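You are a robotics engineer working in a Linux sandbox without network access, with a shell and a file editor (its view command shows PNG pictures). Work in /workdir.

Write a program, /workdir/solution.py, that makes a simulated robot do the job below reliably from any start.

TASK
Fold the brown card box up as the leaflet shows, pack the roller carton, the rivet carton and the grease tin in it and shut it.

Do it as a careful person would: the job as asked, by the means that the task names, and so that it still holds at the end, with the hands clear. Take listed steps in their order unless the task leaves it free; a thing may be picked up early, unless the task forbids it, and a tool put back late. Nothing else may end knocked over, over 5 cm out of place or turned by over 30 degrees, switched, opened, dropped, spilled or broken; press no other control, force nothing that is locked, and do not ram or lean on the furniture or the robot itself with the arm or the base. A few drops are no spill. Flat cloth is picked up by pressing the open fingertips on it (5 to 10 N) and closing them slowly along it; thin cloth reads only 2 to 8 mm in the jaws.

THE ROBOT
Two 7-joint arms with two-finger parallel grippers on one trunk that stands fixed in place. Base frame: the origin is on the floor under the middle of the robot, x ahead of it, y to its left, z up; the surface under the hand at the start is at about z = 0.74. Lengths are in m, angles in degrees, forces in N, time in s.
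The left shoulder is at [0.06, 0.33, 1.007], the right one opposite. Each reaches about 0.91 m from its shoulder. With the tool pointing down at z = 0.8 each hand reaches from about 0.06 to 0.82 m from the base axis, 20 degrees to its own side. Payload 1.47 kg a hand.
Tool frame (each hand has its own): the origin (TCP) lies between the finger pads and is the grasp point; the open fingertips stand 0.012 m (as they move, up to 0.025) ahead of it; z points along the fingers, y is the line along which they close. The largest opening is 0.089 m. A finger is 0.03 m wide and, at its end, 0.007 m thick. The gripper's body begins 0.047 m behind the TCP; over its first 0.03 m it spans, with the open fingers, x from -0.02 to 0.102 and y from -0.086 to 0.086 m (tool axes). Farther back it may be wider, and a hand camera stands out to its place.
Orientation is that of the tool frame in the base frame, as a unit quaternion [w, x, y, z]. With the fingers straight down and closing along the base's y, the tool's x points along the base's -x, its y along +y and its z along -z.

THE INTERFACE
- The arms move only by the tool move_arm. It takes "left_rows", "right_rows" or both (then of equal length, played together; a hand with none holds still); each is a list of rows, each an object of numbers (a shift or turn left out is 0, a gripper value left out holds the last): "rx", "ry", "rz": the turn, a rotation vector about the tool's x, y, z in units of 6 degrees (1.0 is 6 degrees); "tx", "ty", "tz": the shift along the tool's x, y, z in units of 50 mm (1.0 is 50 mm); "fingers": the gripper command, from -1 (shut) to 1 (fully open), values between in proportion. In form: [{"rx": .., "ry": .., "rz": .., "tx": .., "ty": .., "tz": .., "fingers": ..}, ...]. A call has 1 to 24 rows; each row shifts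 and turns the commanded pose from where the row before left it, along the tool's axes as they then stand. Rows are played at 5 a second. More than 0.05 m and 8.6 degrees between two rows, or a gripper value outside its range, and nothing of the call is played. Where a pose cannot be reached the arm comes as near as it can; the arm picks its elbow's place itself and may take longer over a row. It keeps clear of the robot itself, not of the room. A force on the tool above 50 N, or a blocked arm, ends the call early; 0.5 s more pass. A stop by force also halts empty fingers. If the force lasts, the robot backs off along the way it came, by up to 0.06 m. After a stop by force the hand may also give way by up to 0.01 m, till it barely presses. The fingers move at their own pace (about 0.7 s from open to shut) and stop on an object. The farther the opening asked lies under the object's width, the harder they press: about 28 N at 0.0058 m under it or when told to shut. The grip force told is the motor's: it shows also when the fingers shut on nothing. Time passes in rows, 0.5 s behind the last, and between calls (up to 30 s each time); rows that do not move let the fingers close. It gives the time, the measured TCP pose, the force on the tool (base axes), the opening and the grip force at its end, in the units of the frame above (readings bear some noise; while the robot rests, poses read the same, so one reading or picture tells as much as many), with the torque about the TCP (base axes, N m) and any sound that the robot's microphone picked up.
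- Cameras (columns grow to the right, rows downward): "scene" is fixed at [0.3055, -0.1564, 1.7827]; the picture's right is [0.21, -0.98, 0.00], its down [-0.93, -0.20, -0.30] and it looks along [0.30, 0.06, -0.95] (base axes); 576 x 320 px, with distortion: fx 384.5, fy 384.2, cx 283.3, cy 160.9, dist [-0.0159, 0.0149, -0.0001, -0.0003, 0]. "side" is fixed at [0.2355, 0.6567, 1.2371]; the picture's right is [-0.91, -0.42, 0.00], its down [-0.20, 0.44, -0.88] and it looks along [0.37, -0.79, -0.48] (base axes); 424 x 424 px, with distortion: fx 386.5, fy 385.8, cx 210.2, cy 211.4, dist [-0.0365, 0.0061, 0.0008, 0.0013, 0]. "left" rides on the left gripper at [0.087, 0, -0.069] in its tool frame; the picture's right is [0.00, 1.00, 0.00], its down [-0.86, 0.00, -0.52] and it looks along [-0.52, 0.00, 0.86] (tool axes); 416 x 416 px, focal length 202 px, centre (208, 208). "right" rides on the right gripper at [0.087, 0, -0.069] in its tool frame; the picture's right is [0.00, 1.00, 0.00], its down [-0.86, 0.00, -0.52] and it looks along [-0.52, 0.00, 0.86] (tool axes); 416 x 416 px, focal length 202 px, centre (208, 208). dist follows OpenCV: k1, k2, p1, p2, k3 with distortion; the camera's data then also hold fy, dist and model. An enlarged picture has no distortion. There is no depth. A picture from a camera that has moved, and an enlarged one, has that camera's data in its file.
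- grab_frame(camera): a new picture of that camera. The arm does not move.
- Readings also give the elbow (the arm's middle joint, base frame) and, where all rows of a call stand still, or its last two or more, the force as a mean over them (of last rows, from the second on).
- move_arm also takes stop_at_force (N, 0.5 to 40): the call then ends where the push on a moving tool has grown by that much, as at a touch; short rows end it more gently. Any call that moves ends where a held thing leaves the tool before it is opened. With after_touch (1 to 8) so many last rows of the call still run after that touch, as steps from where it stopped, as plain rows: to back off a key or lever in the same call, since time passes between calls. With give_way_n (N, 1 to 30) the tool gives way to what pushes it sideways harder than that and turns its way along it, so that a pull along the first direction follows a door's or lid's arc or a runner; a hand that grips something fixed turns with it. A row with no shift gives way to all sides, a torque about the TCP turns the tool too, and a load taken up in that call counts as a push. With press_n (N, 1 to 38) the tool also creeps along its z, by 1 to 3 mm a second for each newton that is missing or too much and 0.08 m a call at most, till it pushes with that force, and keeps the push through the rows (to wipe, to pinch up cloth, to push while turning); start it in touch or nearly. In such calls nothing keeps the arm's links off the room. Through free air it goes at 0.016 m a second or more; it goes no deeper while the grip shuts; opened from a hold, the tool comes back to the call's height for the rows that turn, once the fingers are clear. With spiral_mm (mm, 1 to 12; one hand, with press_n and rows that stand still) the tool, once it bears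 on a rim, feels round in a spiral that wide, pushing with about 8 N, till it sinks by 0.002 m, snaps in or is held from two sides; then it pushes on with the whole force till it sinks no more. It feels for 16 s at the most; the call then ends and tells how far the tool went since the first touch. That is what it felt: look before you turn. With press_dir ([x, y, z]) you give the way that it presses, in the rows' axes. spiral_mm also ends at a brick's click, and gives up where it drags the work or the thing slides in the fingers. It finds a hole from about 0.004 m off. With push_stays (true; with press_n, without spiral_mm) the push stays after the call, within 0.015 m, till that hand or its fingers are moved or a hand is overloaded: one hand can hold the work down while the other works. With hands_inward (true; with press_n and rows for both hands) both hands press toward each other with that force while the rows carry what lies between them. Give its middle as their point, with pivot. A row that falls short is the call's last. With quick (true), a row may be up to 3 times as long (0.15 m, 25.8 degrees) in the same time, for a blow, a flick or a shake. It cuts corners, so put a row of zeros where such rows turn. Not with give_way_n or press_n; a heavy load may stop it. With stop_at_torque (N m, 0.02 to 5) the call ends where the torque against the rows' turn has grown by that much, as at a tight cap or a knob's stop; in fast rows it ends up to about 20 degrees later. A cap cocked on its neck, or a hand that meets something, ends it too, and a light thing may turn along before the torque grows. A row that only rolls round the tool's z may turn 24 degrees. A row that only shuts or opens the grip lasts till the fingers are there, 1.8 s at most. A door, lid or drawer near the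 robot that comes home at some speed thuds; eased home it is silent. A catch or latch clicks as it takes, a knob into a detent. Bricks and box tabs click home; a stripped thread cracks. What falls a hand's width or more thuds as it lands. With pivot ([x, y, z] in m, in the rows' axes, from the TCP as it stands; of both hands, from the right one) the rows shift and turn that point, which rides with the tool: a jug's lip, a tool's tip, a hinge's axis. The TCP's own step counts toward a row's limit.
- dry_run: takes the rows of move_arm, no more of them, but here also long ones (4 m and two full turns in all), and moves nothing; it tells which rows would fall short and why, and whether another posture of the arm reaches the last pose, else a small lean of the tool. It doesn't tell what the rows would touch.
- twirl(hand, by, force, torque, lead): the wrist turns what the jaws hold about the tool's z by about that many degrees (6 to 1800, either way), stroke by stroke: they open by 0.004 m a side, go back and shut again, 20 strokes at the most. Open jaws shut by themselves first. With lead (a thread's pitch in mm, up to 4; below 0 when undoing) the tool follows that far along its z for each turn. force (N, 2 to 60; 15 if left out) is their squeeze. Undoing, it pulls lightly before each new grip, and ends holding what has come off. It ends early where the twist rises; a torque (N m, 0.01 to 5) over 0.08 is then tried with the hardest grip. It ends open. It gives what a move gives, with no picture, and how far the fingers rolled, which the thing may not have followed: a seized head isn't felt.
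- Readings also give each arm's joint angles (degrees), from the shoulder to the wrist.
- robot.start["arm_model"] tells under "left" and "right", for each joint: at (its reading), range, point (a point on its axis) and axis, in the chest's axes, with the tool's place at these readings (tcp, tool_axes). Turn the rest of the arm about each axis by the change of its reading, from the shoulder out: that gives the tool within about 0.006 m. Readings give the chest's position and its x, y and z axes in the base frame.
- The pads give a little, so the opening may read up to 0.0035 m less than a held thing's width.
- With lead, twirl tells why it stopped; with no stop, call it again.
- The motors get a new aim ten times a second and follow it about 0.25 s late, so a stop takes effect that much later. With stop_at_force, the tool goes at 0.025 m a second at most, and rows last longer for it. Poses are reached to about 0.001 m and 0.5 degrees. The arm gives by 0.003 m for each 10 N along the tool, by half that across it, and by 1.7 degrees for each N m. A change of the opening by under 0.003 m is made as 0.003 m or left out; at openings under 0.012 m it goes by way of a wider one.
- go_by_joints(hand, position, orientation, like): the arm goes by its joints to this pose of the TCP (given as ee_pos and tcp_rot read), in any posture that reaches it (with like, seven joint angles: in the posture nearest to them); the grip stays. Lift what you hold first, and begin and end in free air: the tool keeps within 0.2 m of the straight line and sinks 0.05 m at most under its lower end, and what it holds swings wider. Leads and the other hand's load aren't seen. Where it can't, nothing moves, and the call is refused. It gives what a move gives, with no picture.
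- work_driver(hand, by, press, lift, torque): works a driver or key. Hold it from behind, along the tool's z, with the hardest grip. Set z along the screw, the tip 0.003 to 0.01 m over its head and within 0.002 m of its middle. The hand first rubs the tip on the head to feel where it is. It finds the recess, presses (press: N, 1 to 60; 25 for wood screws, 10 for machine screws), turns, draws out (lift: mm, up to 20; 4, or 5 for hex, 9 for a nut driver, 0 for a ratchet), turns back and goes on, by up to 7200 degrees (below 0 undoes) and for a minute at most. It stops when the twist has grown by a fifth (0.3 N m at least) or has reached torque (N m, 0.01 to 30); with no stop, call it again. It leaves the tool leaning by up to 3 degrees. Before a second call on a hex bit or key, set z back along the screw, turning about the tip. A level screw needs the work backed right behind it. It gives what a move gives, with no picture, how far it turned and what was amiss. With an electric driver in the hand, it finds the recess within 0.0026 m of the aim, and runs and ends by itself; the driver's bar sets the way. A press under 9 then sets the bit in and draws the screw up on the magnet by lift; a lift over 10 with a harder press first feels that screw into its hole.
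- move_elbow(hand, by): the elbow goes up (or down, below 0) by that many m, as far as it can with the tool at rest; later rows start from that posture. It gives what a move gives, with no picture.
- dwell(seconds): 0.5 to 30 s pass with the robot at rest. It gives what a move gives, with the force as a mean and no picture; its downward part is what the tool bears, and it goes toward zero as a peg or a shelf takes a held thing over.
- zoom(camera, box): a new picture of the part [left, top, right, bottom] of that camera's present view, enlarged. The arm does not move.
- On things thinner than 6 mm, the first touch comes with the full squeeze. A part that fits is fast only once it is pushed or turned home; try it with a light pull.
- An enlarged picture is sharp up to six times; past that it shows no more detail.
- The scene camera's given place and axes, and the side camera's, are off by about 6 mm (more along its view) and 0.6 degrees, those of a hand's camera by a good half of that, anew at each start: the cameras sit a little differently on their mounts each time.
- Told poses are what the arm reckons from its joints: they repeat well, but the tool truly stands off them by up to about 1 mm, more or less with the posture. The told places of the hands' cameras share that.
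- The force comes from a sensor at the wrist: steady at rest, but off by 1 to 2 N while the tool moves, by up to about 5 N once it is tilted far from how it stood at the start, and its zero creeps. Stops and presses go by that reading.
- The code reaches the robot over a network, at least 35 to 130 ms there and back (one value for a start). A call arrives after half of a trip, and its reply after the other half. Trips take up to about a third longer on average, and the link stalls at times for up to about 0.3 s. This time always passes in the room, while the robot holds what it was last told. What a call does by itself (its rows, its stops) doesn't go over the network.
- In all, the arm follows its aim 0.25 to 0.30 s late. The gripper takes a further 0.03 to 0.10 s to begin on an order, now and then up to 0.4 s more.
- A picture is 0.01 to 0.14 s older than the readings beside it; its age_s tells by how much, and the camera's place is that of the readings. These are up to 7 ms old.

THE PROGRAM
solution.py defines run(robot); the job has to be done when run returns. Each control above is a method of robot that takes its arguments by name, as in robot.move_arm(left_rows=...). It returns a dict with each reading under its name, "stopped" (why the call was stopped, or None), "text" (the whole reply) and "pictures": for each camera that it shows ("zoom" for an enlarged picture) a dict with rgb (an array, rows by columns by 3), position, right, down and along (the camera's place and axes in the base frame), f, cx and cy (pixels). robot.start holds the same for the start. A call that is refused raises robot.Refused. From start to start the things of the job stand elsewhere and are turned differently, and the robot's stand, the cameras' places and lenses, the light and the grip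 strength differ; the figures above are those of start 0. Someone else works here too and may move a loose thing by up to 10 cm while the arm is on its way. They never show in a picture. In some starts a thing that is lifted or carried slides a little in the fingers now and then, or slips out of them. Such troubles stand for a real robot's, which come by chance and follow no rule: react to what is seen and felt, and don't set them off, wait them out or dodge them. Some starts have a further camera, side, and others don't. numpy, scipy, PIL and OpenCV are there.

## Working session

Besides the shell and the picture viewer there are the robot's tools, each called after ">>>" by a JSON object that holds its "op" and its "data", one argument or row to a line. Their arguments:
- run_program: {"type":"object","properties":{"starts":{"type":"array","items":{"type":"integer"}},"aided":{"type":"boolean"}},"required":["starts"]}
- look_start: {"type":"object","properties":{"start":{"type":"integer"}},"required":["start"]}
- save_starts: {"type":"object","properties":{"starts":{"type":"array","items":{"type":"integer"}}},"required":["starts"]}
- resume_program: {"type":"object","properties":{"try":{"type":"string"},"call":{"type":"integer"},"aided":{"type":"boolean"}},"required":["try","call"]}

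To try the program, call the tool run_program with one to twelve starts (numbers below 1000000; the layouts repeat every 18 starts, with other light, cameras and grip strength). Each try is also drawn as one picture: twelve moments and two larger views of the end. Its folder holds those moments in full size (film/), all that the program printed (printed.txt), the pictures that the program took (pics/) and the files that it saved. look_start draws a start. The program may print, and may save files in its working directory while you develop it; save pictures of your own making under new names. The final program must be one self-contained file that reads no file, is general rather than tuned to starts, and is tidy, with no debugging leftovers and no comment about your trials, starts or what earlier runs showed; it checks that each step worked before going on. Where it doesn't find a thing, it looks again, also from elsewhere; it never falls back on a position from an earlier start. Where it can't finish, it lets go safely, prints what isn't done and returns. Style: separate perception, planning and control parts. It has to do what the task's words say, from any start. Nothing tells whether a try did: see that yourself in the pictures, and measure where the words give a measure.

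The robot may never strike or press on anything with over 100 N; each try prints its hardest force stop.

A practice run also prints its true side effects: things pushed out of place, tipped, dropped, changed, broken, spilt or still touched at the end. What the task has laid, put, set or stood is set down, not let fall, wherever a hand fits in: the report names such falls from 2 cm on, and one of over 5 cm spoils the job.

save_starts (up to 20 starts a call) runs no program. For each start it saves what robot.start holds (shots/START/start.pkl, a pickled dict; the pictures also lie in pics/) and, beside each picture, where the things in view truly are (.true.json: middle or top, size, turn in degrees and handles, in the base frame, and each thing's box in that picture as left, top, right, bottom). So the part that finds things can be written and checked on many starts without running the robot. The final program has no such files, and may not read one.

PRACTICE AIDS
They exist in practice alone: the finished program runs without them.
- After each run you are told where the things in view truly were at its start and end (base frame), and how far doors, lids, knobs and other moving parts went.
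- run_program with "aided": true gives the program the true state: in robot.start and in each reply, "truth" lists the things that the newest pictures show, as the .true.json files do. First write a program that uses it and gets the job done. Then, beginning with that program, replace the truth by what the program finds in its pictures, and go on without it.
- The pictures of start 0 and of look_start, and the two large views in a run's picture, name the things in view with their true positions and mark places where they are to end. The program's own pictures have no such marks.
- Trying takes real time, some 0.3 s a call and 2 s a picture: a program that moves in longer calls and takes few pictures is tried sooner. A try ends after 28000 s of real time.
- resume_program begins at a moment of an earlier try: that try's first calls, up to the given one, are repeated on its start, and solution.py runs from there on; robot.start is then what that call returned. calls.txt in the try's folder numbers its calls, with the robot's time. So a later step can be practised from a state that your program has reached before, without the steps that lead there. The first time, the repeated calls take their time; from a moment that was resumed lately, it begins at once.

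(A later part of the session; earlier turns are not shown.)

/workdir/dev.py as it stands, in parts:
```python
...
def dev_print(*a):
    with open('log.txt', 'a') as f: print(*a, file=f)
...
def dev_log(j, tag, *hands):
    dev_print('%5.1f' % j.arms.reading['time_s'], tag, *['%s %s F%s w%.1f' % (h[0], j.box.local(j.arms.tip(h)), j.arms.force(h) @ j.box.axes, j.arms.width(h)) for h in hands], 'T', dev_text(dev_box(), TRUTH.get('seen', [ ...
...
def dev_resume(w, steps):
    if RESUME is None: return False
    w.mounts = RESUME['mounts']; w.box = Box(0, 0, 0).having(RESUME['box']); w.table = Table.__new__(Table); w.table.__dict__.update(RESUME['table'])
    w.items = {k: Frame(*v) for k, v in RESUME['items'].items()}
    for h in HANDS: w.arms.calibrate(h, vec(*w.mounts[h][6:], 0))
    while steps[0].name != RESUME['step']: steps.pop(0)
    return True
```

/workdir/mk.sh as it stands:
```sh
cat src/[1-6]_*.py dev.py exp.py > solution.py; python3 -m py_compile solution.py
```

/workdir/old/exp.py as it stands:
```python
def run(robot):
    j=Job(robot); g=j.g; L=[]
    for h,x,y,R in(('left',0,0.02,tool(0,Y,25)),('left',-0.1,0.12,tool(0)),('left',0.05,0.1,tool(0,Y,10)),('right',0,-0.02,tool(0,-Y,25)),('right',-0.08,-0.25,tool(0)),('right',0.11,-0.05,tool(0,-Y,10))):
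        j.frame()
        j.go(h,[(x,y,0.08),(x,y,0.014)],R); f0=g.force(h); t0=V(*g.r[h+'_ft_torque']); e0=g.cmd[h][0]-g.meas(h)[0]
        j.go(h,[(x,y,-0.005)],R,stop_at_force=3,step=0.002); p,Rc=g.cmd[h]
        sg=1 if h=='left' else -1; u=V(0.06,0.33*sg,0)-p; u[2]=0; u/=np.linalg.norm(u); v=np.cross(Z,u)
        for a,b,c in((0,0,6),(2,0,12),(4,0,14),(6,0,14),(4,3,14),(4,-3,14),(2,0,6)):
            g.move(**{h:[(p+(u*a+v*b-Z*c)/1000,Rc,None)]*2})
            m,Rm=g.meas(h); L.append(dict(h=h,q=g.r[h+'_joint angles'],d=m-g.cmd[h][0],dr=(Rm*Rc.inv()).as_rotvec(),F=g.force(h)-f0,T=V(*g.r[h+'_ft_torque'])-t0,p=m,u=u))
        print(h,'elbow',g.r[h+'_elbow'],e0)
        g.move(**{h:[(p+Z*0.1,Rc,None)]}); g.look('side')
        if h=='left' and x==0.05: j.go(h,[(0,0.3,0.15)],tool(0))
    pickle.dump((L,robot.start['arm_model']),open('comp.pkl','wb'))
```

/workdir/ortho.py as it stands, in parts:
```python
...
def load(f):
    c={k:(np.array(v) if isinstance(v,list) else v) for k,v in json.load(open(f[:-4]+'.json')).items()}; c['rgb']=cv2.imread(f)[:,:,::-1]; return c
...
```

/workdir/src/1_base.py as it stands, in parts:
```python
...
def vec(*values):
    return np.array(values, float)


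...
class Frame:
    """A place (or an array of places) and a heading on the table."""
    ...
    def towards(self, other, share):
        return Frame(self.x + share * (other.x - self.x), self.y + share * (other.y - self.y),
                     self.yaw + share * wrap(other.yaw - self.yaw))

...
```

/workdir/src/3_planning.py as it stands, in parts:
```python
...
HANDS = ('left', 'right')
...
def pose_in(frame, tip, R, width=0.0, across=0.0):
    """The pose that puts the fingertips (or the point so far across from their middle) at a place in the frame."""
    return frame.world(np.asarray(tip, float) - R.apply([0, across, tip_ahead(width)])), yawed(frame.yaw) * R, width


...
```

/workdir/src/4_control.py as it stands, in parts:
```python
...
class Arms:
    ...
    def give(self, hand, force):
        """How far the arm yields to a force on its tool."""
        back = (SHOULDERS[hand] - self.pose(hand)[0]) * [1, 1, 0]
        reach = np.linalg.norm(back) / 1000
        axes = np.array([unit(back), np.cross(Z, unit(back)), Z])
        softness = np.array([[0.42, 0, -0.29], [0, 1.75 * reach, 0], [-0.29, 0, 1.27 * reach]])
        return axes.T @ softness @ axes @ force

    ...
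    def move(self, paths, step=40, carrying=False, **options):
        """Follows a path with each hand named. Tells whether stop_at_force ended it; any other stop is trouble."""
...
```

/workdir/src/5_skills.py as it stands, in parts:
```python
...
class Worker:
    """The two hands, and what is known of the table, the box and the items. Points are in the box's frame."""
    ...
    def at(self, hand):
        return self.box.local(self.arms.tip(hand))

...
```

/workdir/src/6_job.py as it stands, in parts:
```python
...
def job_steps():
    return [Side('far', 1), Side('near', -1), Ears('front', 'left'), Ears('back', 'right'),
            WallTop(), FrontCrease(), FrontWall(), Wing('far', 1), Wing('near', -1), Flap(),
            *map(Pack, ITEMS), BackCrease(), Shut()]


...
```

```bash
cd /workdir; sed -n 331,640p src/5_skills.py; cat src/6_job.py dev.py; cat ed.py res.py lg.sh
```

```text
            arc = [(p + self.radius * axes @ (spoke(out, angle) - spoke(out, begin)), aim, None) for angle in angles]
            arms.press(hand, arc, -axes @ spoke(out, 1.1 * begin), self.push)
            dev_log(worker, ' lift%d' % end, hand, OTHER[hand])  #dev
            if worker.felt(hand) @ spoke(out, end) < 0.3 * self.push:
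                raise Trouble('the finger slipped off the edge')
        arms.shift(hand, axes @ (0.7 * self.radius * out + 12 * Z), step=8)
        arms.wait(0.5)
        arms.sync(hand)

    def behind(self, angle, clear=0):
        depth = np.interp(angle, [90, 135], [25, 14])
        return behind(self.hinge + Panel.HALF * Z, self.out, angle, self.length, self.turn(angle), depth, clear)

    def sweep(self, worker, first, last):
        def pose(angle, clear=0, up=0):
            return pose_in(worker.box, self.behind(angle, clear) + up * Z, self.turn(angle))

        arms, hand = worker.arms, self.hand
        arms.move({hand: [pose(first, 8, 30), pose(first, 8)]}, step=20)
        arms.move({hand: [pose(angle) for angle in np.linspace(first + 8, last, int((last - first) / 7) + 1)]}, step=8)
        dev_log(worker, 'swept', hand)  #dev
        for _ in range(3):
            arms.wait(2)
            arms.shift(hand, 0.9 * np.clip(pose(last)[0] - arms.pose(hand)[0], -6, 6))
        arms.wait(6)
        dev_log(worker, ' held', hand)  #dev
        end = 0.4 * last
        arms.move({hand: [pose(angle) for angle in np.linspace(last, end, 7)[1:]] + [pose(end, 8), pose(end, 8, 70)]},
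                  step=20)


class Side(Bend):
    def __init__(self, side, sx):
        super().__init__(f'{side} side', (86.6 * sx, -25), 53, 14, 153, 91, 86)
        self.result |= {f'{side} front ear': -22, f'{side} back ear': -22}
        self.pinned = -12 * sx, -19, 25
        self.needs = Needs([(-12 * sx, 95)], [(139 * sx, -72), (50 * sx, -126)], block((90 * sx, 180 * sx), (-55, 5)),
                           [(210, -25)] if sx > 0 else [], None if sx > 0 else self.edge[:2].tolist())


class Wing(Bend):
    def __init__(self, side, sx):
        super().__init__(f'{side} wing', (82 * sx, -250), 44.5, 15, 166, 97, 91)
        self.pinned = -15 * sx, -244, 25
        self.needs = Needs([(-15 * sx, -130)], [(127 * sx, -297), (50 * sx, -351)],
                           block((90 * sx, 165 * sx), (-280, -220)),
                           [(196, -250)] if sx > 0 else [], None if sx > 0 else self.edge[:2].tolist())


class Flap(Bend):
    def __init__(self):
        super().__init__('flap', (0, -317.5), 45, 15, 130, 76, 68)
        self.pinned = 0, -200, 18
        self.needs = Needs([(0, -116)], [(0, -362), (0, -300)], block((-25, 25), (-395, -320)), [(0, -390)])


class WallTop(Bend):
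    """The upper crease of the front wall is broken while that lies flat; a light push makes it give first."""

    hand, stages = 'left', (0, 15, 30, 42, 58)

    def __init__(self):
        super().__init__('wall top', (0, 144.6), 56, 9, 160, 90, 78)
        self.edge, self.radius, self.pinned = vec(46, 204.5, 0), 62, (14, -40, 25)
        self.needs = Needs([(46, 205), (0, 110)], [(14, -154)], block((-25, 70), (150, 236)), [(46, 232)])


class Ears(Step):
    """A finger turns both ears at one end far into the box, while the other hand pins its floor."""

    def __init__(self, end, hand):
        self.name, self.hand, self.sy = f'fold the {end} ears', hand, SIGN[hand]
        self.result = {f'{side} {end} ear': 89 for side in ('far', 'near')}
        wrists = {hand: [(x, y * self.sy) for x in (125, -125) for y in (60, 190)], OTHER[hand]: [(0, -146 * self.sy)]}
        self.needs = Needs(**wrists, room=block((-155, 155), (30 * self.sy, 160 * self.sy)), spots=[(224, 130 * self.sy)])

    def done(self, worker):
        return all(worker.box.folds[ear] > 65 for ear in self.result)

    def do(self, worker):
        worker.hold(OTHER[self.hand], 0, -45 * self.sy, 22, 14)
        for ear, sx in zip(self.result, (1, -1)):
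            if worker.box.folds[ear] < 75:
                self.turn_in(worker, sx, min(worker.box.folds[ear], -22) - 10)
        if self.hand == 'right':
            for sx in (-1, 1):
                self.square(worker, sx)

    def turn_in(self, worker, sx, first, last=153):
        hand, sy, R = self.hand, self.sy, tool(X, self.sy * Y, 13)
        shape = R.apply(FINGERTIPS)

        def tip(angle, clear=0, up=0):
            along, outside = vec(-sx * sind(angle), sy * cosd(angle), 0), vec(sx * cosd(angle), sy * sind(angle), 0)
            contact = vec(86.6 * sx, 88.3 * sy, 7 + up - lowest(R)) + 44 * along + (Panel.HALF + clear) * outside
            return contact - shape[np.argmin(shape @ outside)] * [1, 1, 0]

        worker.hover(hand, *tip(first, 9)[:2], R, 85)
        worker.descend(hand, pose_in(worker.box, tip(first, 9), R), 50)
        worker.go(hand, [tip(angle) for angle in np.linspace(first, last, 21)], R, step=15)
        dev_log(worker, 'ear', hand)  #dev
        worker.arms.wait(6)
        worker.go(hand, [tip(angle) for angle in np.linspace(last, 80, 7)[1:]] + [tip(80, 6), tip(80, 6, 75)], R, step=20)
        dev_log(worker, 'rest')  #dev

    def square(self, worker, sx):
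        """Pushes a side upright again, which the ears have drawn outward."""
        R = tool(Y)
        worker.hover(self.hand, 120 * sx, -50, R, 85)
        worker.go(self.hand, [(120 * sx, -50, 35)], R, step=20)
        worker.go(self.hand, [(99.8 * sx, -50, 35)], R, step=6)
        worker.go(self.hand, [(112 * sx, -50, 35), (112 * sx, -50, 85)], R, step=15)
        dev_log(worker, 'squared')  #dev


class Crease(Step):
    """A hand pinches the upright panel at the end of a flat wall and swings the wall up, which breaks its crease."""

    def swing(self, worker, hand, pose, peak, rest):
        arms = worker.arms
        arms.travel(hand, *pose(0, 40, 75))
        arms.tare(hand)
        worker.glance(hand)
        self.pin(worker)
        if arms.move({hand: [pose(0, 40, 35), pose(0, 40)]}, step=5, stop_at_force=6):
            raise Trouble('the fingers met the card')
        try:
            arms.move({hand: [pose(0, width) for width in (30, 20, 10, 0, 0, 0)]})
            dev_log(worker, 'grip', hand)  #dev
            if not 1.5 < arms.width(hand) < 7:
                raise Trouble('the fingers did not get the card')
            arms.move({hand: [pose(angle, 0) for angle in np.linspace(0, peak, 13)[1:]]}, step=self.pace)
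            dev_log(worker, 'swung', hand)  #dev
            arms.wait(4)
            arms.move({hand: [pose(angle, 0) for angle in np.linspace(peak, rest, 5)[1:]]}, step=1.5 * self.pace)
            arms.move({hand: [pose(rest, width) for width in (15, 30, 40, 40)]})
        finally:
            arms.grip(hand, 40)
        arms.move({hand: [pose(rest, 40, 55)]}, step=20)


class FrontCrease(Crease):
    name, result, pace = 'crease the front wall', {'front wall': 24, 'wall top': 81}, 4
    needs = Needs([(0, 125), (0, -20)], [(14, -200)], block((-90, 90), (90, 175)))

    def done(self, worker):
        return worker.box.folds['front wall'] > 14

    def pin(self, worker):
        worker.hold('right', 14, -40, 25, 20)

    def do(self, worker):
        def pose(angle, width, back=0):
            R = tool(X, -Y, 4 + 0.55 * angle)
            return pose_in(worker.box, vec(0, 91.7, 1.5) + 53.5 * spoke(Y, angle) + R.apply(-Z) * (28 + back), R, width)

        self.swing(worker, 'left', pose, 48, 27)


class FrontWall(Step):
    """One finger raises the front wall, the other rolls the inner wall over the ears, and a pinch latches its tabs."""

    name, result = 'roll the front wall', {'front wall': 90, 'wall top': 84, 'inner wall': 96}
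    needs = Needs([(0, 240), (0, 75)], [(14, -154)], block((-90, 90), (90, 185)))
    latched = False

    def done(self, worker):
        return self.latched and worker.box.folds['front wall'] > 80

    def do(self, worker):
        arms, hand, R = worker.arms, 'left', tool(X, Y, 28)

        def pushing(angle, clear=0, up=0):
            finger = np.minimum(FINGERTIPS, [99, 0, 99])
            tip = behind(vec(0, 91.7, 1.5), Y, angle, 56, R, 15, clear, finger)
            return pose_in(worker.box, tip + up * Z, R, OPEN, -OPEN / 2)

        def jaws(lean, width, z):
            return pose_in(worker.box, (0, 93.9, z), tool(X, Y, lean), width, -width / 2)

        first = min(worker.box.folds['front wall'], 70) - 6
        arms.travel(hand, *pushing(first, 10, 95))
        arms.tare(hand)
        worker.glance(hand)
        worker.hold('right', 14, -40, 25, 24)
        worker.descend(hand, pushing(first, 10), 50)
        arms.move({hand: [pushing(angle) for angle in np.linspace(first + 7, 88.5, 8)]}, step=6)
        dev_log(worker, 'wall', hand)  #dev
        try:
            arms.move({hand: [jaws(28, width, 42) for width in (80, 70, 60, 52, 46, 42, 42)]}, step=5)
            arms.move({hand: [jaws(20, 42, 39), jaws(12, 42, 35), jaws(5, 41, 28), jaws(0, 38, 22)]}, step=5)
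            dev_log(worker, 'upright', hand)  #dev
            arms.move({hand: [jaws(0, 34, 18), jaws(0, 30, 18), jaws(0, 30, 6)]}, step=5)
            dev_log(worker, 'low', hand)  #dev
            for attempt in range(12):
                if attempt % 3 == 2:
                    arms.move({hand: [jaws(0, 30, 6)] * 2})
                arms.move({hand: [jaws(0, max(9, arms.width(hand) - 9), 6)[:2] + (0,)] * 5})
                dev_log(worker, 'pinch %.1f' % arms.reading['left_gripper_force'], hand)  #dev
                self.latched = arms.width(hand) < 11
                if self.latched:
                    break
                arms.wait(4)
        finally:
            arms.grip(hand, max(30, arms.width(hand)))


class Pack(Step):
    lookout = {'opening': OPEN}

    def __init__(self, item):
        self.name, self.item, self.berth = f'pack the {item}', item, ITEMS[item].berth
        self.needs = Needs([self.berth[:2]], [self.berth[:2]], block((-120, 120), (-120, 120)))

    def done(self, worker):
        return self.item in worker.items and packed(worker.box, self.item, worker.items[self.item])

    def do(self, worker):
        if self.item not in worker.items:
            worker.search_table()
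            raise Trouble('it had to be looked for')
        grip, slack = plan_grip(self.item, worker.table, worker.box, worker.items)
        dev_print('grip', self.item, grip.hand, vec(grip.frame.yaw, grip.span, slack))  #dev
        if slack < -10:
            return worker.set_aside(self.item, worker.box, self.needs)
        x, y, floor = worker.box.world(self.berth)
        worker.carry(self.item, grip, Frame(x, y, worker.box.yaw), floor)


def pin_by_item(worker):
    """Pins the packed box by a finger on the rivet carton."""
    x, y, _ = worker.box.local(worker.items['rivet carton'].origin)
    worker.hold('left', x, y, 22, 9, top=20)


class BackCrease(Crease):
    name, result, pace = 'crease the back wall', {'back wall': 10}, 10
    needs = Needs([(-36, 133)], [(0, -374), (0, -50)], block((-85, 85), (-360, -90)), [(-95, 90), (-95, -90)])

    def done(self, worker):
        return worker.box.folds['back wall'] > 5

    def pin(self, worker):
        pin_by_item(worker)

    def do(self, worker):
        def pose(angle, width, back=0):
            R = tool(X, Y, 0.85 * angle - 12)
            return pose_in(worker.box, vec(0, -91.7, 1.5) + 225.8 * spoke(-Y, angle) + R.apply(-Z) * (18 + back), R, width)

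        self.swing(worker, 'right', pose, 55, 16)


class Shut(Step):
    """The right finger swings the lid over; the left one backs the box, then tucks the flap in behind the front wall."""

    name, result, lookout = 'shut the lid', {'back wall': 88, 'lid': 92, 'flap': 88}, {'height': 290}
    needs = Needs([(-36, 133), (0, 205)], [(0, -459), (0, -50)], block((-45, 45), (-385, 135)), [(-95, 90), (-95, -90)])

    def done(self, worker):
        return worker.box.folds['back wall'] > 82 and worker.box.folds['back wall'] + worker.box.folds['lid'] > 176

    def do(self, worker):
        arms, box, R = worker.arms, worker.box, aslant('left', 22)

        def swing(*angles, **options):
            arms.move({'right': [lid_pose(box, angle) for angle in angles]}, **options)
            dev_log(worker, 'lid%d' % angles[-1], *HANDS)  #dev

        def guide(*points, **options):
            corner = R.apply(FINGERTIPS)[:, 1].min()
            worker.go('left', [(0, y - corner, z - lowest(R)) for y, z in points], R, **options)

        _, y, z = box.corners('lid')[1]
        first = max(7, np.degrees(np.arctan2(z, -91.7 - y)) - 6)
        p, under, _ = lid_pose(box, first, 28)
        arms.travel('right', p + max(140 - p[2], 40) * Z, under, 0)
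        arms.tare('right')
        worker.glance('right')
        pin_by_item(worker)
        arms.move({'right': [lid_pose(box, first, 28), lid_pose(box, first)]}, step=20)
        swing(*np.linspace(first, 112, 13)[1:], step=12)
        arms.wait(4)
        worker.rise('left', 76)
        guide((104, 70), (104, 35), (94, 35), step=12)
        swing(120, 128, 136, 144, 152, 159, step=8)
        guide((101, 35), (101, 60), (77, 60), step=6)
        swing(163, 166, 169, step=4)
        guide((110, 62), (170, 110), step=12)
        swing(173, 177, 179, 181, step=3, stop_at_force=8)
        arms.wait(12)
        arms.shift('right', 60 * Z, step=5)


# ---------------------------------------------------------------------------------------------------------------------
# The job
# ---------------------------------------------------------------------------------------------------------------------

ATTEMPTS = 5


def job_steps():
    return [Side('far', 1), Side('near', -1), Ears('front', 'left'), Ears('back', 'right'),
            WallTop(), FrontCrease(), FrontWall(), Wing('far', 1), Wing('near', -1), Flap(),
            *map(Pack, ITEMS), BackCrease(), Shut()]


def carry_out(worker, step, coming):
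    """Works on the step till the pictures show it done."""
    for _ in range(ATTEMPTS):
        if step.done(worker):
            return
        dev_step(worker, step)  #dev
        try:
            worker.make_room(coming)
            step.do(worker)
        except Trouble as trouble:
            print(f'{step.name}: {trouble}')
            dev_print('TROUBLE', trouble)  #dev
        worker.watch([worker.box.having(step.result)], step.result, **step.lookout)
    if not step.done(worker):
        raise Trouble(f'{ATTEMPTS} attempts failed')


def run(robot):
    worker, steps = Worker(robot), job_steps()
    try:
        if not dev_resume(worker, steps):  #dev
            worker.survey()
        while steps:
            carry_out(worker, steps[0], [step.needs for step in steps])
            steps.pop(0)
        print('The box is folded, packed and shut.')
    except Trouble as trouble:
        print(f'Stopped: {trouble}. Not done: {", ".join(step.name for step in steps)}.')
        worker.withdraw()
import pickle as _pickle
np.set_printoptions(precision=1, suppress=True, linewidth=200)
TRUTH = {}
NAMES = {'right side': 'near side', 'left side': 'far side', 'right front ear': 'near front ear', 'left front ear': 'far front ear', 'right back ear': 'near back ear', 'left back ear': 'far back ear', 'lid flap': 'flap', 'right lid wing': 'near wing', 'left lid wing': 'far wing'}
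SHORT = {'near side': 'ns', 'far side': 'fs', 'near front ear': 'nfe', 'far front ear': 'ffe', 'near back ear': 'nbe', 'far back ear': 'fbe', 'front wall': 'fw', 'wall top': 'wt', 'inner wall': 'iw', 'back wall': 'bw', 'lid': 'lid', 'flap': 'flap', 'near wing': 'nw', 'far wing': 'fwg'}
def dev_truth(r):
    t = r.get('truth')
    if t is None: return
    if isinstance(t, dict): t = t.get('things', [])
    seen = []
    for x in t:
        k = x['name'].replace('brown card box ', ''); k = NAMES.get(k, k); TRUTH[k] = x; seen.append(k)
    TRUTH['seen'] = seen
def dev_note(a):
    r = a.reading; dev_truth(r)
    with open('joints.txt', 'a') as f: print('%6.1f' % r['time_s'], *['%s %s p%s' % (h[0], np.array(r[h + '_joint angles']).round(), (np.array(r[h + '_ee_pos']) * 1000).round()) for h in ('left', 'right')], r['right_elbow'], file=f)
    extra = [l for l in r['text'].split('\n') if not l.startswith(('time_s', 'left_', 'right_', 'chest')) and not any(k in l for k in ('joints allow', 'as much as was asked', 'stops so far', 'hardest press'))]
    if extra: dev_print('   >>', r['time_s'], r['stopped'], ' | '.join(extra)[:200])
def dev_print(*a):
    with open('log.txt', 'a') as f: print(*a, file=f)
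def dev_box():
    b = TRUTH.get('brown card box')
    if b: return Box(b['centre'][0] * 1000, b['centre'][1] * 1000, wrap(b['yaw'] + 180), {k: TRUTH[k]['now'] for k in SHORT if k in TRUTH})
def dev_text(b, only=SHORT):
    if b is None: return ''
    return '%.1f %.1f y%.1f ' % (*b.origin[:2], b.yaw) + ' '.join('%s%.0f' % (SHORT[k], b.folds[k]) for k in SHORT if k in only and abs(b.folds[k]) > 1.5)
def dev_log(j, tag, *hands):
    dev_print('%5.1f' % j.arms.reading['time_s'], tag, *['%s %s F%s w%.1f' % (h[0], j.box.local(j.arms.tip(h)), j.arms.force(h) @ j.box.axes, j.arms.width(h)) for h in hands], 'T', dev_text(dev_box(), TRUTH.get('seen', [])))
def dev_travel(a, hand, joints):
    d = np.array(a.reading[hand + '_joint angles']) - joints
    if abs(d).max() > 12: dev_print('   travel', hand, joints.round(), 'got', np.array(a.reading[hand + '_joint angles']).round())
DUMPS = [0]; PICS = {}; RESUME = None; STOP_AFTER = None
def dev_dump(tag, **data):
    DUMPS[0] += 1
    with open('d%03d_%s.pkl' % (DUMPS[0], tag), 'wb') as f: _pickle.dump(dict(data, truth=dict(TRUTH)), f)
def dev_robot(robot):
    dev_truth(robot.start)
    if RESUME is None:
        PICS['start'] = {k: robot.start[k] for k in ('arm_model', 'chest axes', 'chest position')}
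        return robot
    PICS['start'] = RESUME['start']
    return type('R', (), {'start': RESUME['start']})
def dev_look(w, hand, reply):
    dev_truth(reply); PICS[hand] = reply['pictures'][hand]
def dev_err(box):
    t = dev_box()
    if t is None: return dev_text(box)
    return 'E %.1f %.1f y%.1f ' % (box.x - t.x, box.y - t.y, wrap(box.yaw - t.yaw)) + ' '.join('%s%+.0f' % (SHORT[k], box.folds[k] - t.folds[k]) for k in SHORT if abs(box.folds[k] - t.folds[k]) > 2)
def dev_watch(w, views, guesses, creases):
    dev_dump('watch', pics={h: PICS[h] for h in HANDS}, mounts=w.mounts, box=w.box.values(), guesses=[g.values() for g in guesses], creases=list(creases))
    dev_print('%5.1f WATCH %d' % (w.arms.reading['time_s'], DUMPS[0]), dev_text(w.box), sum(v.verdict(w.box) for v in views), dev_err(w.box) if TRUTH else '')
def dev_step(w, step):
    if STOP_AFTER == step.name: raise Trouble('dev stop')
    state = dict(start=PICS['start'], mounts=w.mounts, box=w.box.values(), table=w.table.__dict__, items={k: (f.x, f.y, f.yaw) for k, f in w.items.items()}, step=step.name, time=w.arms.reading['time_s'])
    with open('state_%04d.pkl' % w.arms.reading['time_s'], 'wb') as f: _pickle.dump(state, f)
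    dev_print('%5.1f ==== %s' % (w.arms.reading['time_s'], step.name))
def dev_resume(w, steps):
    if RESUME is None: return False
    w.mounts = RESUME['mounts']; w.box = Box(0, 0, 0).having(RESUME['box']); w.table = Table.__new__(Table); w.table.__dict__.update(RESUME['table'])
    w.items = {k: Frame(*v) for k, v in RESUME['items'].items()}
    for h in HANDS: w.arms.calibrate(h, vec(*w.mounts[h][6:], 0))
    while steps[0].name != RESUME['step']: steps.pop(0)
    return True
import sys
def sub(f,a,b,n=1):
    import glob
    f=glob.glob('/workdir/src/%s_*.py'%f)[0] if len(str(f))==1 else f
    s=open(f).read()
    assert s.count(a)>=1 and (n==0 or s.count(a)==n),(f,s.count(a),a)
    open(f,'w').write(s.replace(a,b))
def between(f,a,b,new):
    import glob
    f=glob.glob('/workdir/src/%s_*.py'%f)[0]
    s=open(f).read(); i=s.index(a); j=s.index(b,i) if b else len(s)
    open(f,'w').write(s[:i]+new+s[j:])
import sys,pickle,base64,glob,zlib
# res.py RUN TIME [stop step] -> exp.py, prints the call number
run,t=sys.argv[1],int(sys.argv[2])
st=pickle.load(open('runs/%s/state_%04d.pkl'%(run,t),'rb'))
calls=[l.split() for l in open('runs/%s/calls.txt'%run)]
c=[int(l[0]) for l in calls if l and l[0].isdigit() and float(l[1])<=st['time']+0.06][-1]
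open('exp.py','w').write('import base64, zlib\nRESUME = _pickle.loads(zlib.decompress(base64.b64decode(%r)))\n'%base64.b64encode(zlib.compress(pickle.dumps(st))).decode()+('STOP_AFTER = %r\n'%sys.argv[3] if len(sys.argv)>3 else ''))
print(run,'call',c,st['step'],[' '.join(l) for l in calls if l and l[0] in (str(c),str(c+1))])
# lg.sh RUN [from-time] [pattern]
grep -v "item 0" runs/$1/log.txt | sed -E 's/ (ns9[01]|fs9[01]|nfe(88|89|90|91)|ffe(88|89|90|91)|nbe(88|89|90|91)|fbe(88|89|90|91))//g; s/ w0\.0//g; s/\.0 / /g; s/  +/ /g; s/; the commanded pose.*//' | awk -v t=${2:-0} '($1+0)>=t{f=1} f' | grep -E "${3:-.}" | cut -c1-170
```

```bash
cd /workdir; ls runs | tail -8; sh lg.sh 047_start15 690 | head -70
```

```text
043_start3
043_start6
044_start0
045_start0
046_start0
047_start11
047_start13
047_start15
691.6 WATCH 11 493.7 91.6 y-3 fw90 wt84 iw96 nw98 fwg103 [288. 0.] E 0.7 -0.4 y0 fwg+3
691.6 ==== fold the flap
place 59 None None []
 touch right True z 0.1 want 0
 touch left True z 3.2 want 3
712.1 hold l [ -0.6 -201.1 6.6] F[-0.8 5.7 26. ] T 494 92 y-3 ns89 wt83 iw96 nw98 fwg100
715.5 pre r [ -1.1 -368.2 0.2] F[ -1.8 -13.6 8.8] l [ -0.6 -201.2 6.5] F[-0.6 5.6 26. ] T 494 92 y-3 ns89 wt83 iw96 nw98 fwg100
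718.9 lift20 r [ -1.4 -365.6 12.3] F[ 1.2 -14.5 0.8] l [ -0.7 -200.8 6.6] F[-1. 7. 26.6] T 494 92 y-3 ns89 wt83 iw96 flap16 nw98 fwg100
721.9 lift38 r [ -1.6 -358.1 27.1] F[ -1.1 -13.5 5.5] l [ -0.7 -200.8 6.6] F[-0.5 6.7 26.5] T 494 92 y-3 ns89 wt83 iw96 flap37 nw98 fwg100
724.1 lift50 r [ -1.5 -349.4 35.4] F[ -1.8 -11. 8.9] l [ -0.7 -200.7 6.6] F[-0.5 6.4 26.3] T 494 92 y-3 ns89 wt83 iw96 flap53 nw98 fwg100
732.5 swept r [ -0.2 -306.2 25.2] F[ 0.1 -2.8 0.2] T 494 92 y-3 ns89 wt83 iw96 flap130 nw98 fwg100
749.1 held r [ 0.3 -306.2 25.1] F[ 1.1 -1.4 1.5] T 494 92 y-3 ns89 wt84 iw96 flap130 nw98 fwg100
761.2 WATCH 12 493.7 90.9 y-3.2 ns89 fw89 wt84 iw96 flap78 nw98 fwg103 [269. 0.] E -0.3 -1.1 y-0.2 fwg+3
761.2 ==== pack the roller carton
place 58 None None []
grip roller carton left [68. 50. -3.1]
772.4 grip l [250.1 181. 6.3] F[-0.5 0.1 0.6] w49.9 T 494 92 y-3 fw90 wt84 iw96 flap77 nw98 fwg100
780.9 down l [ -1.4 -44.5 60.6] F[-0.1 -0.1 -1.7] w49.9 T 405 76 y-24 ns89 fw90 wt84 iw96
792.9 down l [250.1 181.5 6.4] F[-0.4 -0. -0.2] w49.9 T 405 76 y-24 fw90 wt84 flap77 fwg100
TROUBLE something lies where the roller carton should go
803.4 WATCH 13 404.7 74.4 y-24.4 fw88 wt84 iw96 flap80 nw101 fwg99 [200. 10.] E -0.3 -1.6 y-0.4 flap+3 nw+3
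803.4 ==== pack the roller carton
place -116 [473.8 83.3] [52, 52, 51, 7, 7] []
 touch left True z 3.4 want 3
 touch right True z 2.5 want 3
832.7 dragged l [37.3 45.7 5. ] F[-2.9 -2.2 10. ] r [ 107.8 -163.7 5.2] F[-6.3 -2.5 14.3] T 444 83 y-10 ns89 fw90 wt84 iw96 nw98 fwg100
837.9 WATCH 14 443.6 81.3 y-10.3 fw88 wt84 iw96 flap78 nw99 fwg99 [289. 1.] E -0.4 -1.7 y-0.3 
place -22 [473.8 83.3] [52, 52, 51, 7, 7] []
 touch left True z 3.1 want 3
 touch right True z 3.4 want 3
859.8 dragged l [32.4 29. 5. ] F[-3.2 -1.1 11.3] r [ 81.9 -187. 5.4] F[-5.7 -2.4 11.4] T 472 85 y-3 ns89 fw90 wt84 iw96 nw98 fwg100
864.9 WATCH 15 471.8 83.4 y-2.8 ns89 fw89 wt84 iw96 flap78 nw99 fwg100 [255. 8.] E -0.2 -1.6 y0.2 
place 38 None None []
 travel right [ 6. 0. 0. 113. 0. 67. 6.] got [ 33. 0. -27. 113. -0. 67. 6.]
TROUBLE it had to be looked for
903.2 WATCH 16 471.6 83.5 y-2.8 fw88 wt84 iw96 flap78 nw99 fwg100 [339. 5.] E -0.4 -1.5 y0.2 
903.2 ==== pack the roller carton
place 38 None None []
grip roller carton left [66. 50. -0.8]
913.9 grip l [272.7 188.1 6.1] F[-0.2 -0.1 -0.1] w49.9 T 472 85 y-3 flap77 nw98 fwg100
926.7 down l [ -1.6 -44.2 9.6] F[-0.3 -0.2 -1.6] w49.9 T 472 85 y-3 ns89 fw90 wt84 iw96
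934 WATCH 17 471.6 83.2 y-2.8 fw88 wt85 iw96 flap78 nw99 fwg99 [323. 6.] E -0.4 -1.8 y0.2 
934 ==== pack the rivet carton
place 38 None None []
grip rivet carton left [ 0. 40. 104.2]
945.9 grip l [ 25.5 276. 4. ] F[ 0. 0. -0.1] w40 T 472 85 y-3 fw90 wt84 iw96 flap77 nw98 fwg100
957.3 down l [-36.9 31.6 6.8] F[ 0.2 -0.2 0.5] w40 T 472 85 y-3 ns89 fw90 wt84 iw96 fwg100
965.1 WATCH 18 471.6 83.4 y-2.8 fw88 wt85 iw96 flap78 nw99 fwg100 [339. 5.] E -0.4 -1.6 y0.2 
965.1 ==== pack the grease tin
place 38 None None []
grip grease tin right [45. 50. 16.2]
 travel right [ -0. 3. 0. 131. 0. 46. -45.] got [ 13. 3. -13. 131. 1. 46. -46.]
979.3 grip r [ 51.8 -413.1 3.8] F[0.3 0.2 0. ] w49.2 T 472 85 y-3 fw90 wt84 iw96 flap77 nw98 fwg100
994.1 down r [39.4 27.9 6.8] F[0.8 0.3 0.4] w49.2 T 472 85 y-3 ns89 fw90 wt84 iw96
1001.8 WATCH 19 471.8 83.5 y-2.8 ns89 fw89 wt86 iw96 flap78 nw99 fwg100 [333. 2.] E -0.2 -1.5 y0.2 
1001.8 ==== crease the back wall
place 1 None None []
 touch left True z 20.8 want 20
1019 hold l [-36.3 29.1 25.5] F[-0.1 -2.6 8.3] T 472 85 y-3 ns89 fw90 wt84 iw96 flap77
1025.5 grip r [ 0.4 -320.6 19.4] F[-0.1 2. -0.1] w3.2 T 472 85 y-3 ns89 fw90 wt84 iw96 flap77 nw98 fwg100
1030.9 swung r [ 0. -211.4 200.7] F[ 0.7 0. -2.4] w3.2 T 472 84 y-3 ns89 fw90 wt84 iw96 lid10 flap67 nw98 fwg100
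1051.8 WATCH 20 471 83.5 y-2.9 fw88 wt86 iw96 bw17 flap78 nw101 fwg100 [234. 16.] E -1 -1.5 y0.1 flap+2 nw+3
1051.8 ==== shut the lid
place -0 [489.8 83.3] [23] []
 touch left True z 10.1 want 3
 touch right True z 4.6 want 3
1069.2 dragged l [22.1 21.8 12.1] F[-3.1 0.3 9.2] r [ 34.2 -200. 5.2] F[-5. -0.9 10.1] T 482 85 y0 ns89 fw90 wt84 iw96 nw98 fwg100
1074.3 WATCH 21 481.2 83.5 y0 fw88 wt86 iw96 flap77 nw99 fwg99 [264. 2.] E -0.8 -1.5 y0 
place 14 None None []
 touch left True z 20.6 want 20
```

```bash
cd /workdir; sh lg.sh 047_start11 0 "place|drag|TROUBLE|aside|====|>>|table|touch" | head -90
```

```text
table 469.23996036919004 -594.94747092332 249.05252907668006 823.23996036919
 30 ==== fold the far side
place -50 [535.2 -6.9] [16, 16, 16, 16, 16, 16, 16, 16, 8, 16, 16, 16, 16, -29, -29] ['rivet carton']
aside rivet carton left [54. 40. 25.8]
TROUBLE the rivet carton is gone
 51.7 ==== fold the far side
place -50 [535.2 -6.9] [16, 16, 16, 16, 16, 16, 16, 16, 8, 16, 16, 16, 16, -29, -29] []
 touch left True z 3.5 want 3
 touch right True z 3.3 want 3
 75.9 dragged l [-67.9 105.8 6. ] F[ 1.8 -2.5 8.2] r [ -74.8 -114.4 5.2] F[ 2.5 -2.7 7.6] T 594 -71 y2 
place -16 [535.2 -6.9] [16, 16, 16, 16, 16, 16, 16, 16, 8, 16, 16, 16, 16, -29, -29] ['rivet carton']
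aside rivet carton left [40. 40. 1.]
place -17 [531.2 -12.9] [12, 12, 12, 12, 12, 12, 12, 12, 7, 12, 12, 12, 12, -33, -33] []
 touch left True z 3.7 want 3
 touch right True z 3.3 want 3
140.9 dragged l [-76.7 94.1 5.3] F[ 2.1 -2.2 9. ] r [ -86. -125.9 5.6] F[ 1.5 -2.4 6.5] T 543 -20 y0 
place 18 None None []
 touch right True z 0.3 want 0
 touch left True z 4 want 3
215.8 ==== fold the near side
place 21 None None []
 touch right False z -3.5 want 0
 touch left True z 4.2 want 3
286.4 ==== fold the front ears
place 12 None None []
 touch right True z 3.8 want 3
351.5 ==== fold the back ears
place 24 None None []
 touch left True z 4.1 want 3
432 ==== fold the wall top
place 25 None None []
 touch left True z 0.1 want 0
 touch right True z 4.3 want 3
509.8 ==== crease the front wall
place 24 None None []
 touch right True z 4.1 want 3
560.9 ==== roll the front wall
place 24 None None []
 touch right True z 3.8 want 3
 >> 592.9 stopped in row 5 (left hand): the held thing left the tool
 >> 603.1 None heard: click, click
613.9 ==== fold the far wing
place 15 None None []
 touch right True z 0.5 want 0
 touch left True z 4.1 want 3
686.2 ==== fold the near wing
place -6 [571.2 35.1] [9, 29, 52, 52, 7, 7, 7] []
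 touch left True z 3.6 want 3
 touch right True z 3.5 want 3
 >> 709.1 stopped in row 18 (right hand): the force on the tool passed its limit at 50 N (the readings are from after the stop)
TROUBLE the arm was stopped (stopped in row 18 (right hand): the force on the tool passed its limit at 50 N (the readings are from after the stop)
715.9 ==== fold the near wing
place 4 None None []
 touch right False z -4.9 want 0
 touch left True z 4.3 want 3
787.2 ==== fold the flap
place 25 None None []
 touch right True z -0.1 want 0
 touch left True z 3.9 want 3
859.1 ==== pack the roller carton
place 54 None None []
892.6 ==== pack the rivet carton
place 54 None None []
 >> 906.8 stopped in row 5 (left hand): the held thing left the tool
TROUBLE it slipped out of the fingers
914 ==== pack the rivet carton
place 54 None None []
946.4 ==== pack the grease tin
place 9 None None []
985 ==== crease the back wall
place 9 None None []
 touch left True z 21 want 20
1034.7 ==== shut the lid
place 9 None None []
 touch left True z 21 want 20
```

```bash
cd /workdir; awk '$1>686 && $1<712' runs/047_start11/joints.txt | sed -E 's/\. / /g; s/  +/ /g; s/\.\]/]/g'; sh lg.sh 047_start11 680 | head -14; ls runs/047_start11 | tr '\n' ' '; grep -n " 70[0-9]\." runs/047_start11/calls.txt
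```

```text
 686.2 l [ 25 11 -1 101 0 68 114] p[544 114 985] r [ 8 3 -1 111 0 66 97] p[ 545 -267 984] [0.127, -0.321, 1.2972]
 690.7 l [ 28 23 4 104 9 49 116] p[544 8 874] r [ 8 3 -1 111 0 66 97] p[ 545 -268 983] [0.1279, -0.321, 1.2971]
 691.8 l [ 28 23 4 104 10 48 115] p[544 8 874] r [ 8 3 -1 111 0 66 97] p[ 545 -267 983] [0.1279, -0.321, 1.2971]
 693.8 l [ 28 23 4 104 10 48 115] p[544 8 874] r [ 8 11 1 120 13 48 90] p[ 546 -222 874] [0.1662, -0.314, 1.2849]
 694.8 l [ 28 23 4 104 10 48 115] p[544 8 874] r [ 8 11 1 120 13 48 90] p[ 546 -222 874] [0.1662, -0.314, 1.2849]
 696.4 l [ 28 30 4 107 10 37 114] p[544 8 798] r [ 8 11 1 120 13 48 90] p[ 546 -222 874] [0.1662, -0.314, 1.2849]
 698.0 l [ 28 33 4 107 11 35 113] p[544 8 777] r [ 8 11 1 120 13 48 90] p[ 546 -222 874] [0.1662, -0.314, 1.2849]
 699.8 l [ 28 34 4 107 11 34 113] p[545 8 770] r [ 8 11 1 120 13 48 90] p[ 546 -222 874] [0.1662, -0.314, 1.2849]
 701.3 l [ 28 33 4 107 11 34 113] p[545 8 770] r [ 8 19 2 123 16 37 87] p[ 546 -221 797] [0.2048, -0.3081, 1.2659]
 702.9 l [ 28 33 4 107 11 34 113] p[545 8 770] r [ 8 22 2 123 16 34 86] p[ 546 -221 777] [0.217, -0.306, 1.2591]
 704.7 l [ 28 34 4 107 11 34 113] p[545 8 770] r [ 8 23 2 123 17 33 86] p[ 546 -221 770] [0.2211, -0.306, 1.2558]
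 709.1 l [ 21 34 4 106 12 36 104] p[578 71 770] r [ 14 29 2 114 14 36 94] p[ 577 -158 769] [0.2429, -0.2819, 1.2371]
 710.3 l [ 21 22 2 103 11 51 107] p[578 72 884] r [ 14 29 2 114 14 35 94] p[ 577 -159 770] [0.2429, -0.2819, 1.2371]
 711.6 l [ 21 22 2 103 11 51 107] p[579 72 883] r [ 15 18 0 110 12 51 98] p[ 577 -159 883] [0.1931, -0.294, 1.271]
686.2 WATCH 12 544.4 -16.6 y0.4 fw90 wt84 iw96 fwg99 [298. 0.] E 0.4 0.4 y0.4 iw+2
686.2 ==== fold the near wing
place -6 [571.2 35.1] [9, 29, 52, 52, 7, 7, 7] []
 touch left True z 3.6 want 3
 touch right True z 3.5 want 3
 >> 709.1 stopped in row 18 (right hand): the force on the tool passed its limit at 50 N (the readings are from after the stop)
TROUBLE the arm was stopped (stopped in row 18 (right hand): the force on the tool passed its limit at 50 N (the readings are from after the stop)
715.9 WATCH 13 573.5 31.1 y-0 fw90 wt84 iw96 fwg99 [317. 2.] E -0.5 1.1 y-0 iw+2
715.9 ==== fold the near wing
place 4 None None []
 touch right False z -4.9 want 0
 touch left True z 4.3 want 3
738.2 hold l [ 15.8 -243.8 8.9] F[ 4.2 3. 25.6] T 574 30 y0 ns89 fs89 iw94 fwg99
741.7 pre r [-132.7 -250.4 -0.7] F[-15.4 -0.4 7.5] l [ 15.8 -243.7 9. ] F[ 4.7 2.7 25.7] T 574 30 y0 ns89 fs89 iw94 fwg99
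calls.txt d001_watch.pkl d002_watch.pkl d003_watch.pkl d004_watch.pkl d005_watch.pkl d006_watch.pkl d007_watch.pkl d008_watch.pkl d009_watch.pkl d010_watch.pkl d011_watch.pkl d012_watch.pkl d013_watch.pkl d014_watch.pkl d015_watch.pkl d016_watch.pkl d017_watch.pkl d018_watch.pkl d019_watch.pkl d020_watch.pkl d021_watch.pkl film film.png joints.txt log.txt pics printed.txt solution.py state_0030.pkl state_0051.pkl state_0215.pkl state_0286.pkl state_0351.pkl state_0432.pkl state_0509.pkl state_0560.pkl state_0613.pkl state_0686.pkl state_0715.pkl state_0787.pkl state_0859.pkl state_0892.pkl state_0914.pkl state_0946.pkl state_0985.pkl state_1034.pkl 372:372 701.3 s move_arm
373:373 702.9 s move_arm
374:374 704.7 s move_arm
375:375 709.1 s move_arm
```

```bash
cd /workdir
python3 res.py 047_start11 686; cat >> exp.py <<'E'
def run(robot):
    w = Worker(robot); dev_resume(w, job_steps()); arms = w.arms
    goal = Frame(571.2, 35.1)
    spots = {'left': vec(0, 20, 0), 'right': vec(0, -200, 0)}
    end = w.box.towards(goal, 1.3)
    turns = {hand: arms.aim[hand][1] for hand in HANDS}
    for hand in HANDS:
        spots[hand] = w.at(hand) - arms.give(hand, 9 * Z) @ w.box.axes
    arms.move({hand: [pose_in(frame, spots[hand], turns[hand]) for frame in (w.box, w.box.towards(end, 0.6))] for hand in HANDS}, step=5)
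    for share in (0.7, 0.8, 0.87, 0.94, 1.0, 1.1, 1.2):
        try:
            arms.move({hand: [pose_in(w.box.towards(end, share), spots[hand], turns[hand])] for hand in HANDS}, step=5)
        except Trouble as t:
            dev_print(t); break
        finally:
            dev_log(w, 'drag', *HANDS)
    r = robot.grab_frame(camera='right'); r = robot.grab_frame(camera='scene')
E
sh mk.sh
```

```text
047_start11 call 361 fold the near wing ['361 686.2 s dwell', '362 686.3 s grab_frame']
```

>>> {"op": "resume_program", "data": {
  "try": "047_start11",
  "call": 374,
  "aided": true
}}

```text
start 11: the program ran to its end; ended at 715 s after 10 calls; force stops 0; side effects: kitbox is still touched; kitbox lid is still touched; picture: runs/048_start11/film.png
truly, at the start (base frame, m): brown card box middle [0.639, -0.128, 0.741], turned -177.0 degrees; roller carton middle [0.747, 0.167, 0.75], turned -139.0 degrees; brown card box inside top [0.639, -0.129, 0.743], turned -177.0 degrees; rivet carton middle [0.563, 0.147, 0.748], turned -126.0 degrees; grease tin middle [0.581, -0.559, 0.748], turned 15.0 degrees; brown card box right back ear middle [0.531, -0.251, 0.741], turned to 0.0 degrees (shut 90.0, open 0.0); brown card box right lid wing middle [0.547, -0.367, 0.741], turned to 0.0 degrees (shut 90.0, open 0.0); brown card box back wall middle [0.644, -0.246, 0.741], turned to -0.0 degrees (shut 90.0, open 0.0); brown card box lid middle [0.65, -0.359, 0.741], turned to 0.0 degrees (shut 90.0, open 0.0); brown card box right front ear middle [0.52, -0.016, 0.741], turned to -0.0 degrees (shut 90.0, open 0.0); brown card box right side middle [0.526, -0.133, 0.741], turned to 0.0 degrees (shut 90.0, open 0.0); brown card box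 lid flap middle [0.655, -0.467, 0.741], turned to 0.0 degrees (shut 90.0, open 0.0); brown card box inner wall middle [0.63, 0.05, 0.741], turned to -0.0 degrees (shut 90.0, open 0.0); brown card box wall top middle [0.632, 0.02, 0.741], turned to -0.0 degrees (shut 90.0, open 0.0); brown card box left lid wing middle [0.753, -0.357, 0.741], turned to 0.0 degrees (shut 90.0, open 0.0); brown card box front wall middle [0.633, -0.01, 0.741], turned to -0.0 degrees (shut 90.0, open 0.0)
truly, at the end (base frame, m): brown card box middle [0.581, 0.042, 0.741], turned 180.0 degrees; roller carton middle [0.747, 0.167, 0.75], turned -139.0 degrees; brown card box inside top [0.581, 0.04, 0.743], turned 180.0 degrees; rivet carton middle [0.66, 0.215, 0.748], turned -180.0 degrees; grease tin middle [0.581, -0.559, 0.748], turned 15.0 degrees; brown card box inner wall middle [0.582, 0.127, 0.769], turned to 93.7 degrees (shut 90.0, open 0.0); brown card box front wall middle [0.582, 0.134, 0.768], turned to 89.5 degrees (shut 90.0, open 0.0); brown card box wall top middle [0.582, 0.131, 0.795], turned to 85.5 degrees (shut 90.0, open 0.0); brown card box lid middle [0.579, -0.189, 0.741], turned to 0.0 degrees (shut 90.0, open 0.0); brown card box left front ear middle [0.639, 0.13, 0.768], turned to 89.6 degrees (shut 90.0, open 0.0); brown card box back wall middle [0.58, -0.076, 0.741], turned to -0.0 degrees (shut 90.0, open 0.0); brown card box right front ear middle [0.524, 0.131, 0.768], turned to 89.6 degrees (shut 90.0, open 0.0); brown card box left lid wing middle [0.658, -0.193, 0.762], turned to 99.2 degrees (shut 90.0, open 0.0); brown card box left side middle [0.668, 0.041, 0.768], turned to 89.2 degrees (shut 90.0, open 0.0); brown card box right side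 middle [0.494, 0.043, 0.768], turned to 89.1 degrees (shut 90.0, open 0.0); brown card box left back ear middle [0.638, -0.047, 0.768], turned to 89.1 degrees (shut 90.0, open 0.0)
truly, parts that move: brown card box right back ear turns from 90 (shut) to 0 (open) degrees: 0 at the start, -32.6 to 152 on the way, 89.2 at the end; brown card box right lid wing turns from 90 (shut) to 0 (open) degrees: 0 at the start, 0 to 0.2 on the way, 0.1 at the end; brown card box back wall turns from 90 (shut) to 0 (open) degrees: -0 at the start, -0.1 to 0.3 on the way, -0 at the end; brown card box lid turns from 90 (shut) to 0 (open) degrees: 0 at the start, -0.2 to 0.1 on the way, 0 at the end; brown card box right front ear turns from 90 (shut) to 0 (open) degrees: -0 at the start, -32.7 to 154.1 on the way, 89.6 at the end; brown card box right side turns from 90 (shut) to 0 (open) degrees: 0 at the start, -4.2 to 147.9 on the way, 89.1 at the end; brown card box lid flap turns from 90 (shut) to 0 (open) degrees: 0 at the start, 0 to 0.3 on the way, 0.3 at the end; brown card box inner wall turns from 90 (shut) to 0 (open) degrees: -0 at the start, -1 to 107.1 on the way, 93.7 at the end
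```

```bash
cd /workdir; sh lg.sh 048_start11; cat runs/048_start11/printed.txt | tail -5
```

```text
708.7 drag l [25.2 64.7 5.5] F[-1.6 -2.1 8. ] r [ 22.7 -155.4 5.1] F[-1.7 -4.3 9.8] T 565 16 y0 ns89 fs89 fw90 wt85 iw94 fwg99
709.8 drag l [28.4 71. 5.6] F[-1.2 -2.3 8.2] r [ 25.8 -148. 5.3] F[-1.9 -3.7 10. ] T 568 22 y0 ns89 fs89 fw90 wt85 iw94 fwg99
710.8 drag l [30.5 75.2 5.5] F[-1.2 -3. 8.1] r [ 28. -144.1 5.2] F[-2. -3.7 10.6] T 570 25 y0 ns89 fs89 fw90 wt85 iw94 fwg99
711.8 drag l [33.4 80.6 5.3] F[-1.5 -1.9 8.7] r [ 30.3 -139.5 5.2] F[-2.5 -3.1 10.6] T 572 28 y0 ns89 fs89 fw90 wt85 iw94 fwg99
712.6 drag l [35.6 84.2 5.4] F[-1.4 -2.5 9.1] r [ 32.5 -135.4 5.4] F[-1.6 -3.7 9.9] T 574 31 y0 ns89 fs89 fw90 wt85 iw94 fwg99
713.7 drag l [39.4 90.8 5.5] F[-1.9 -2. 8.9] r [ 36.2 -128.3 5.3] F[-1.4 -3.7 9.8] T 578 37 y0 ns89 fs89 fw90 wt86 iw94 fwg99
714.7 drag l [43. 98.4 5.4] F[ 0.1 -2.4 5.6] r [ 39.6 -121.5 5.2] F[-1.8 -3.4 10. ] T 581 42 y0 ns89 fs89 fw90 wt86 iw94 fwg99
```

```bash
cd /workdir; tail -3 runs/047_start11/printed.txt; ls runs/047_start15/film; python3 - <<'E'
import pickle,numpy as np
np.set_printoptions(precision=0,suppress=True,linewidth=200)
s=pickle.load(open('runs/047_start15/state_0761.pkl','rb'))
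t=s['table']; print(t['front'],t['right'],t['left']); print(np.c_[t['ys'],t['depths']][::6].T); print(s['items'])
E
awk '$1>760 && $1<783' runs/047_start15/joints.txt | sed -E 's/\. / /g; s/  +/ /g; s/\.\]/]/g; s/ r \[.*//'
```

```text
fold the near wing: the arm was stopped (stopped in row 18 (right hand): the force on the tool passed its limit at 50 N (the readings are from after the stop); the commanded pose is now the measured one)
pack the rivet carton: it slipped out of the fingers
The box is folded, packed and shut.
00_0s.png
01_49s.png
02_88s.png
03_129s.png
04_189s.png
05_276s.png
06_428s.png
07_597s.png
08_779s.png
09_910s.png
10_1063s.png
11_1215s.png
371.8398204114392 -450.7009116997311 397.2990883002689
[[-451. -427. -403. -379. -355. -331. -307. -283. -259. -235. -211. -187. -163. -139. -115.  -91.  -67.  -43.  -19.    5.   29.   53.   77.  101.  125.  149.  173.  197.  221.  245.  269.  293.
   317.  341.  365.  389.]
 [ 826.  826.  794.  766.  734.  838.  846.  846.  822.  722.  722.  722.  722.  722.  722.  722.  722.  722.  722.  722.  722.  722.  722.  722.  722.  722.  722.  846.  846.  846.  842.  842.
   842.  842.  842.  838.]]
{'roller carton': (np.float64(753.8398204114392), np.float64(258.2990883002689), np.float64(68.0)), 'grease tin': (np.float64(502.8398204114392), np.float64(-332.7009116997311), np.float64(0.0)), 'rivet carton': (np.float64(510.8398204114392), np.float64(358.2990883002689), np.float64(2.0))}
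 760.1 l [ 23 -5 -9 119 -1 66 104] p[494 221 984]
 761.2 l [ 23 -5 -9 119 -1 66 104] p[494 221 984]
 764.0 l [ 23 -5 -9 119 -1 66 104] p[494 221 984]
 766.1 l [11 52 -4 56 -5 70 78] p[754 255 869]
 767.1 l [11 52 -4 56 -5 70 78] p[753 255 869]
 768.8 l [11 56 -4 62 -5 60 77] p[753 254 796]
 770.6 l [11 58 -4 62 -5 57 77] p[752 254 768]
 772.4 l [10 58 -4 62 -5 58 77] p[753 254 769]
 774.0 l [11 53 -4 60 -5 65 76] p[753 254 838]
 779.2 l [ 18 15 17 124 -14 36 42] p[487 47 839]
 780.9 l [ 19 17 16 124 -15 34 43] p[487 46 823]
 781.9 l [ 18 15 16 124 -14 36 42] p[489 46 838]
```

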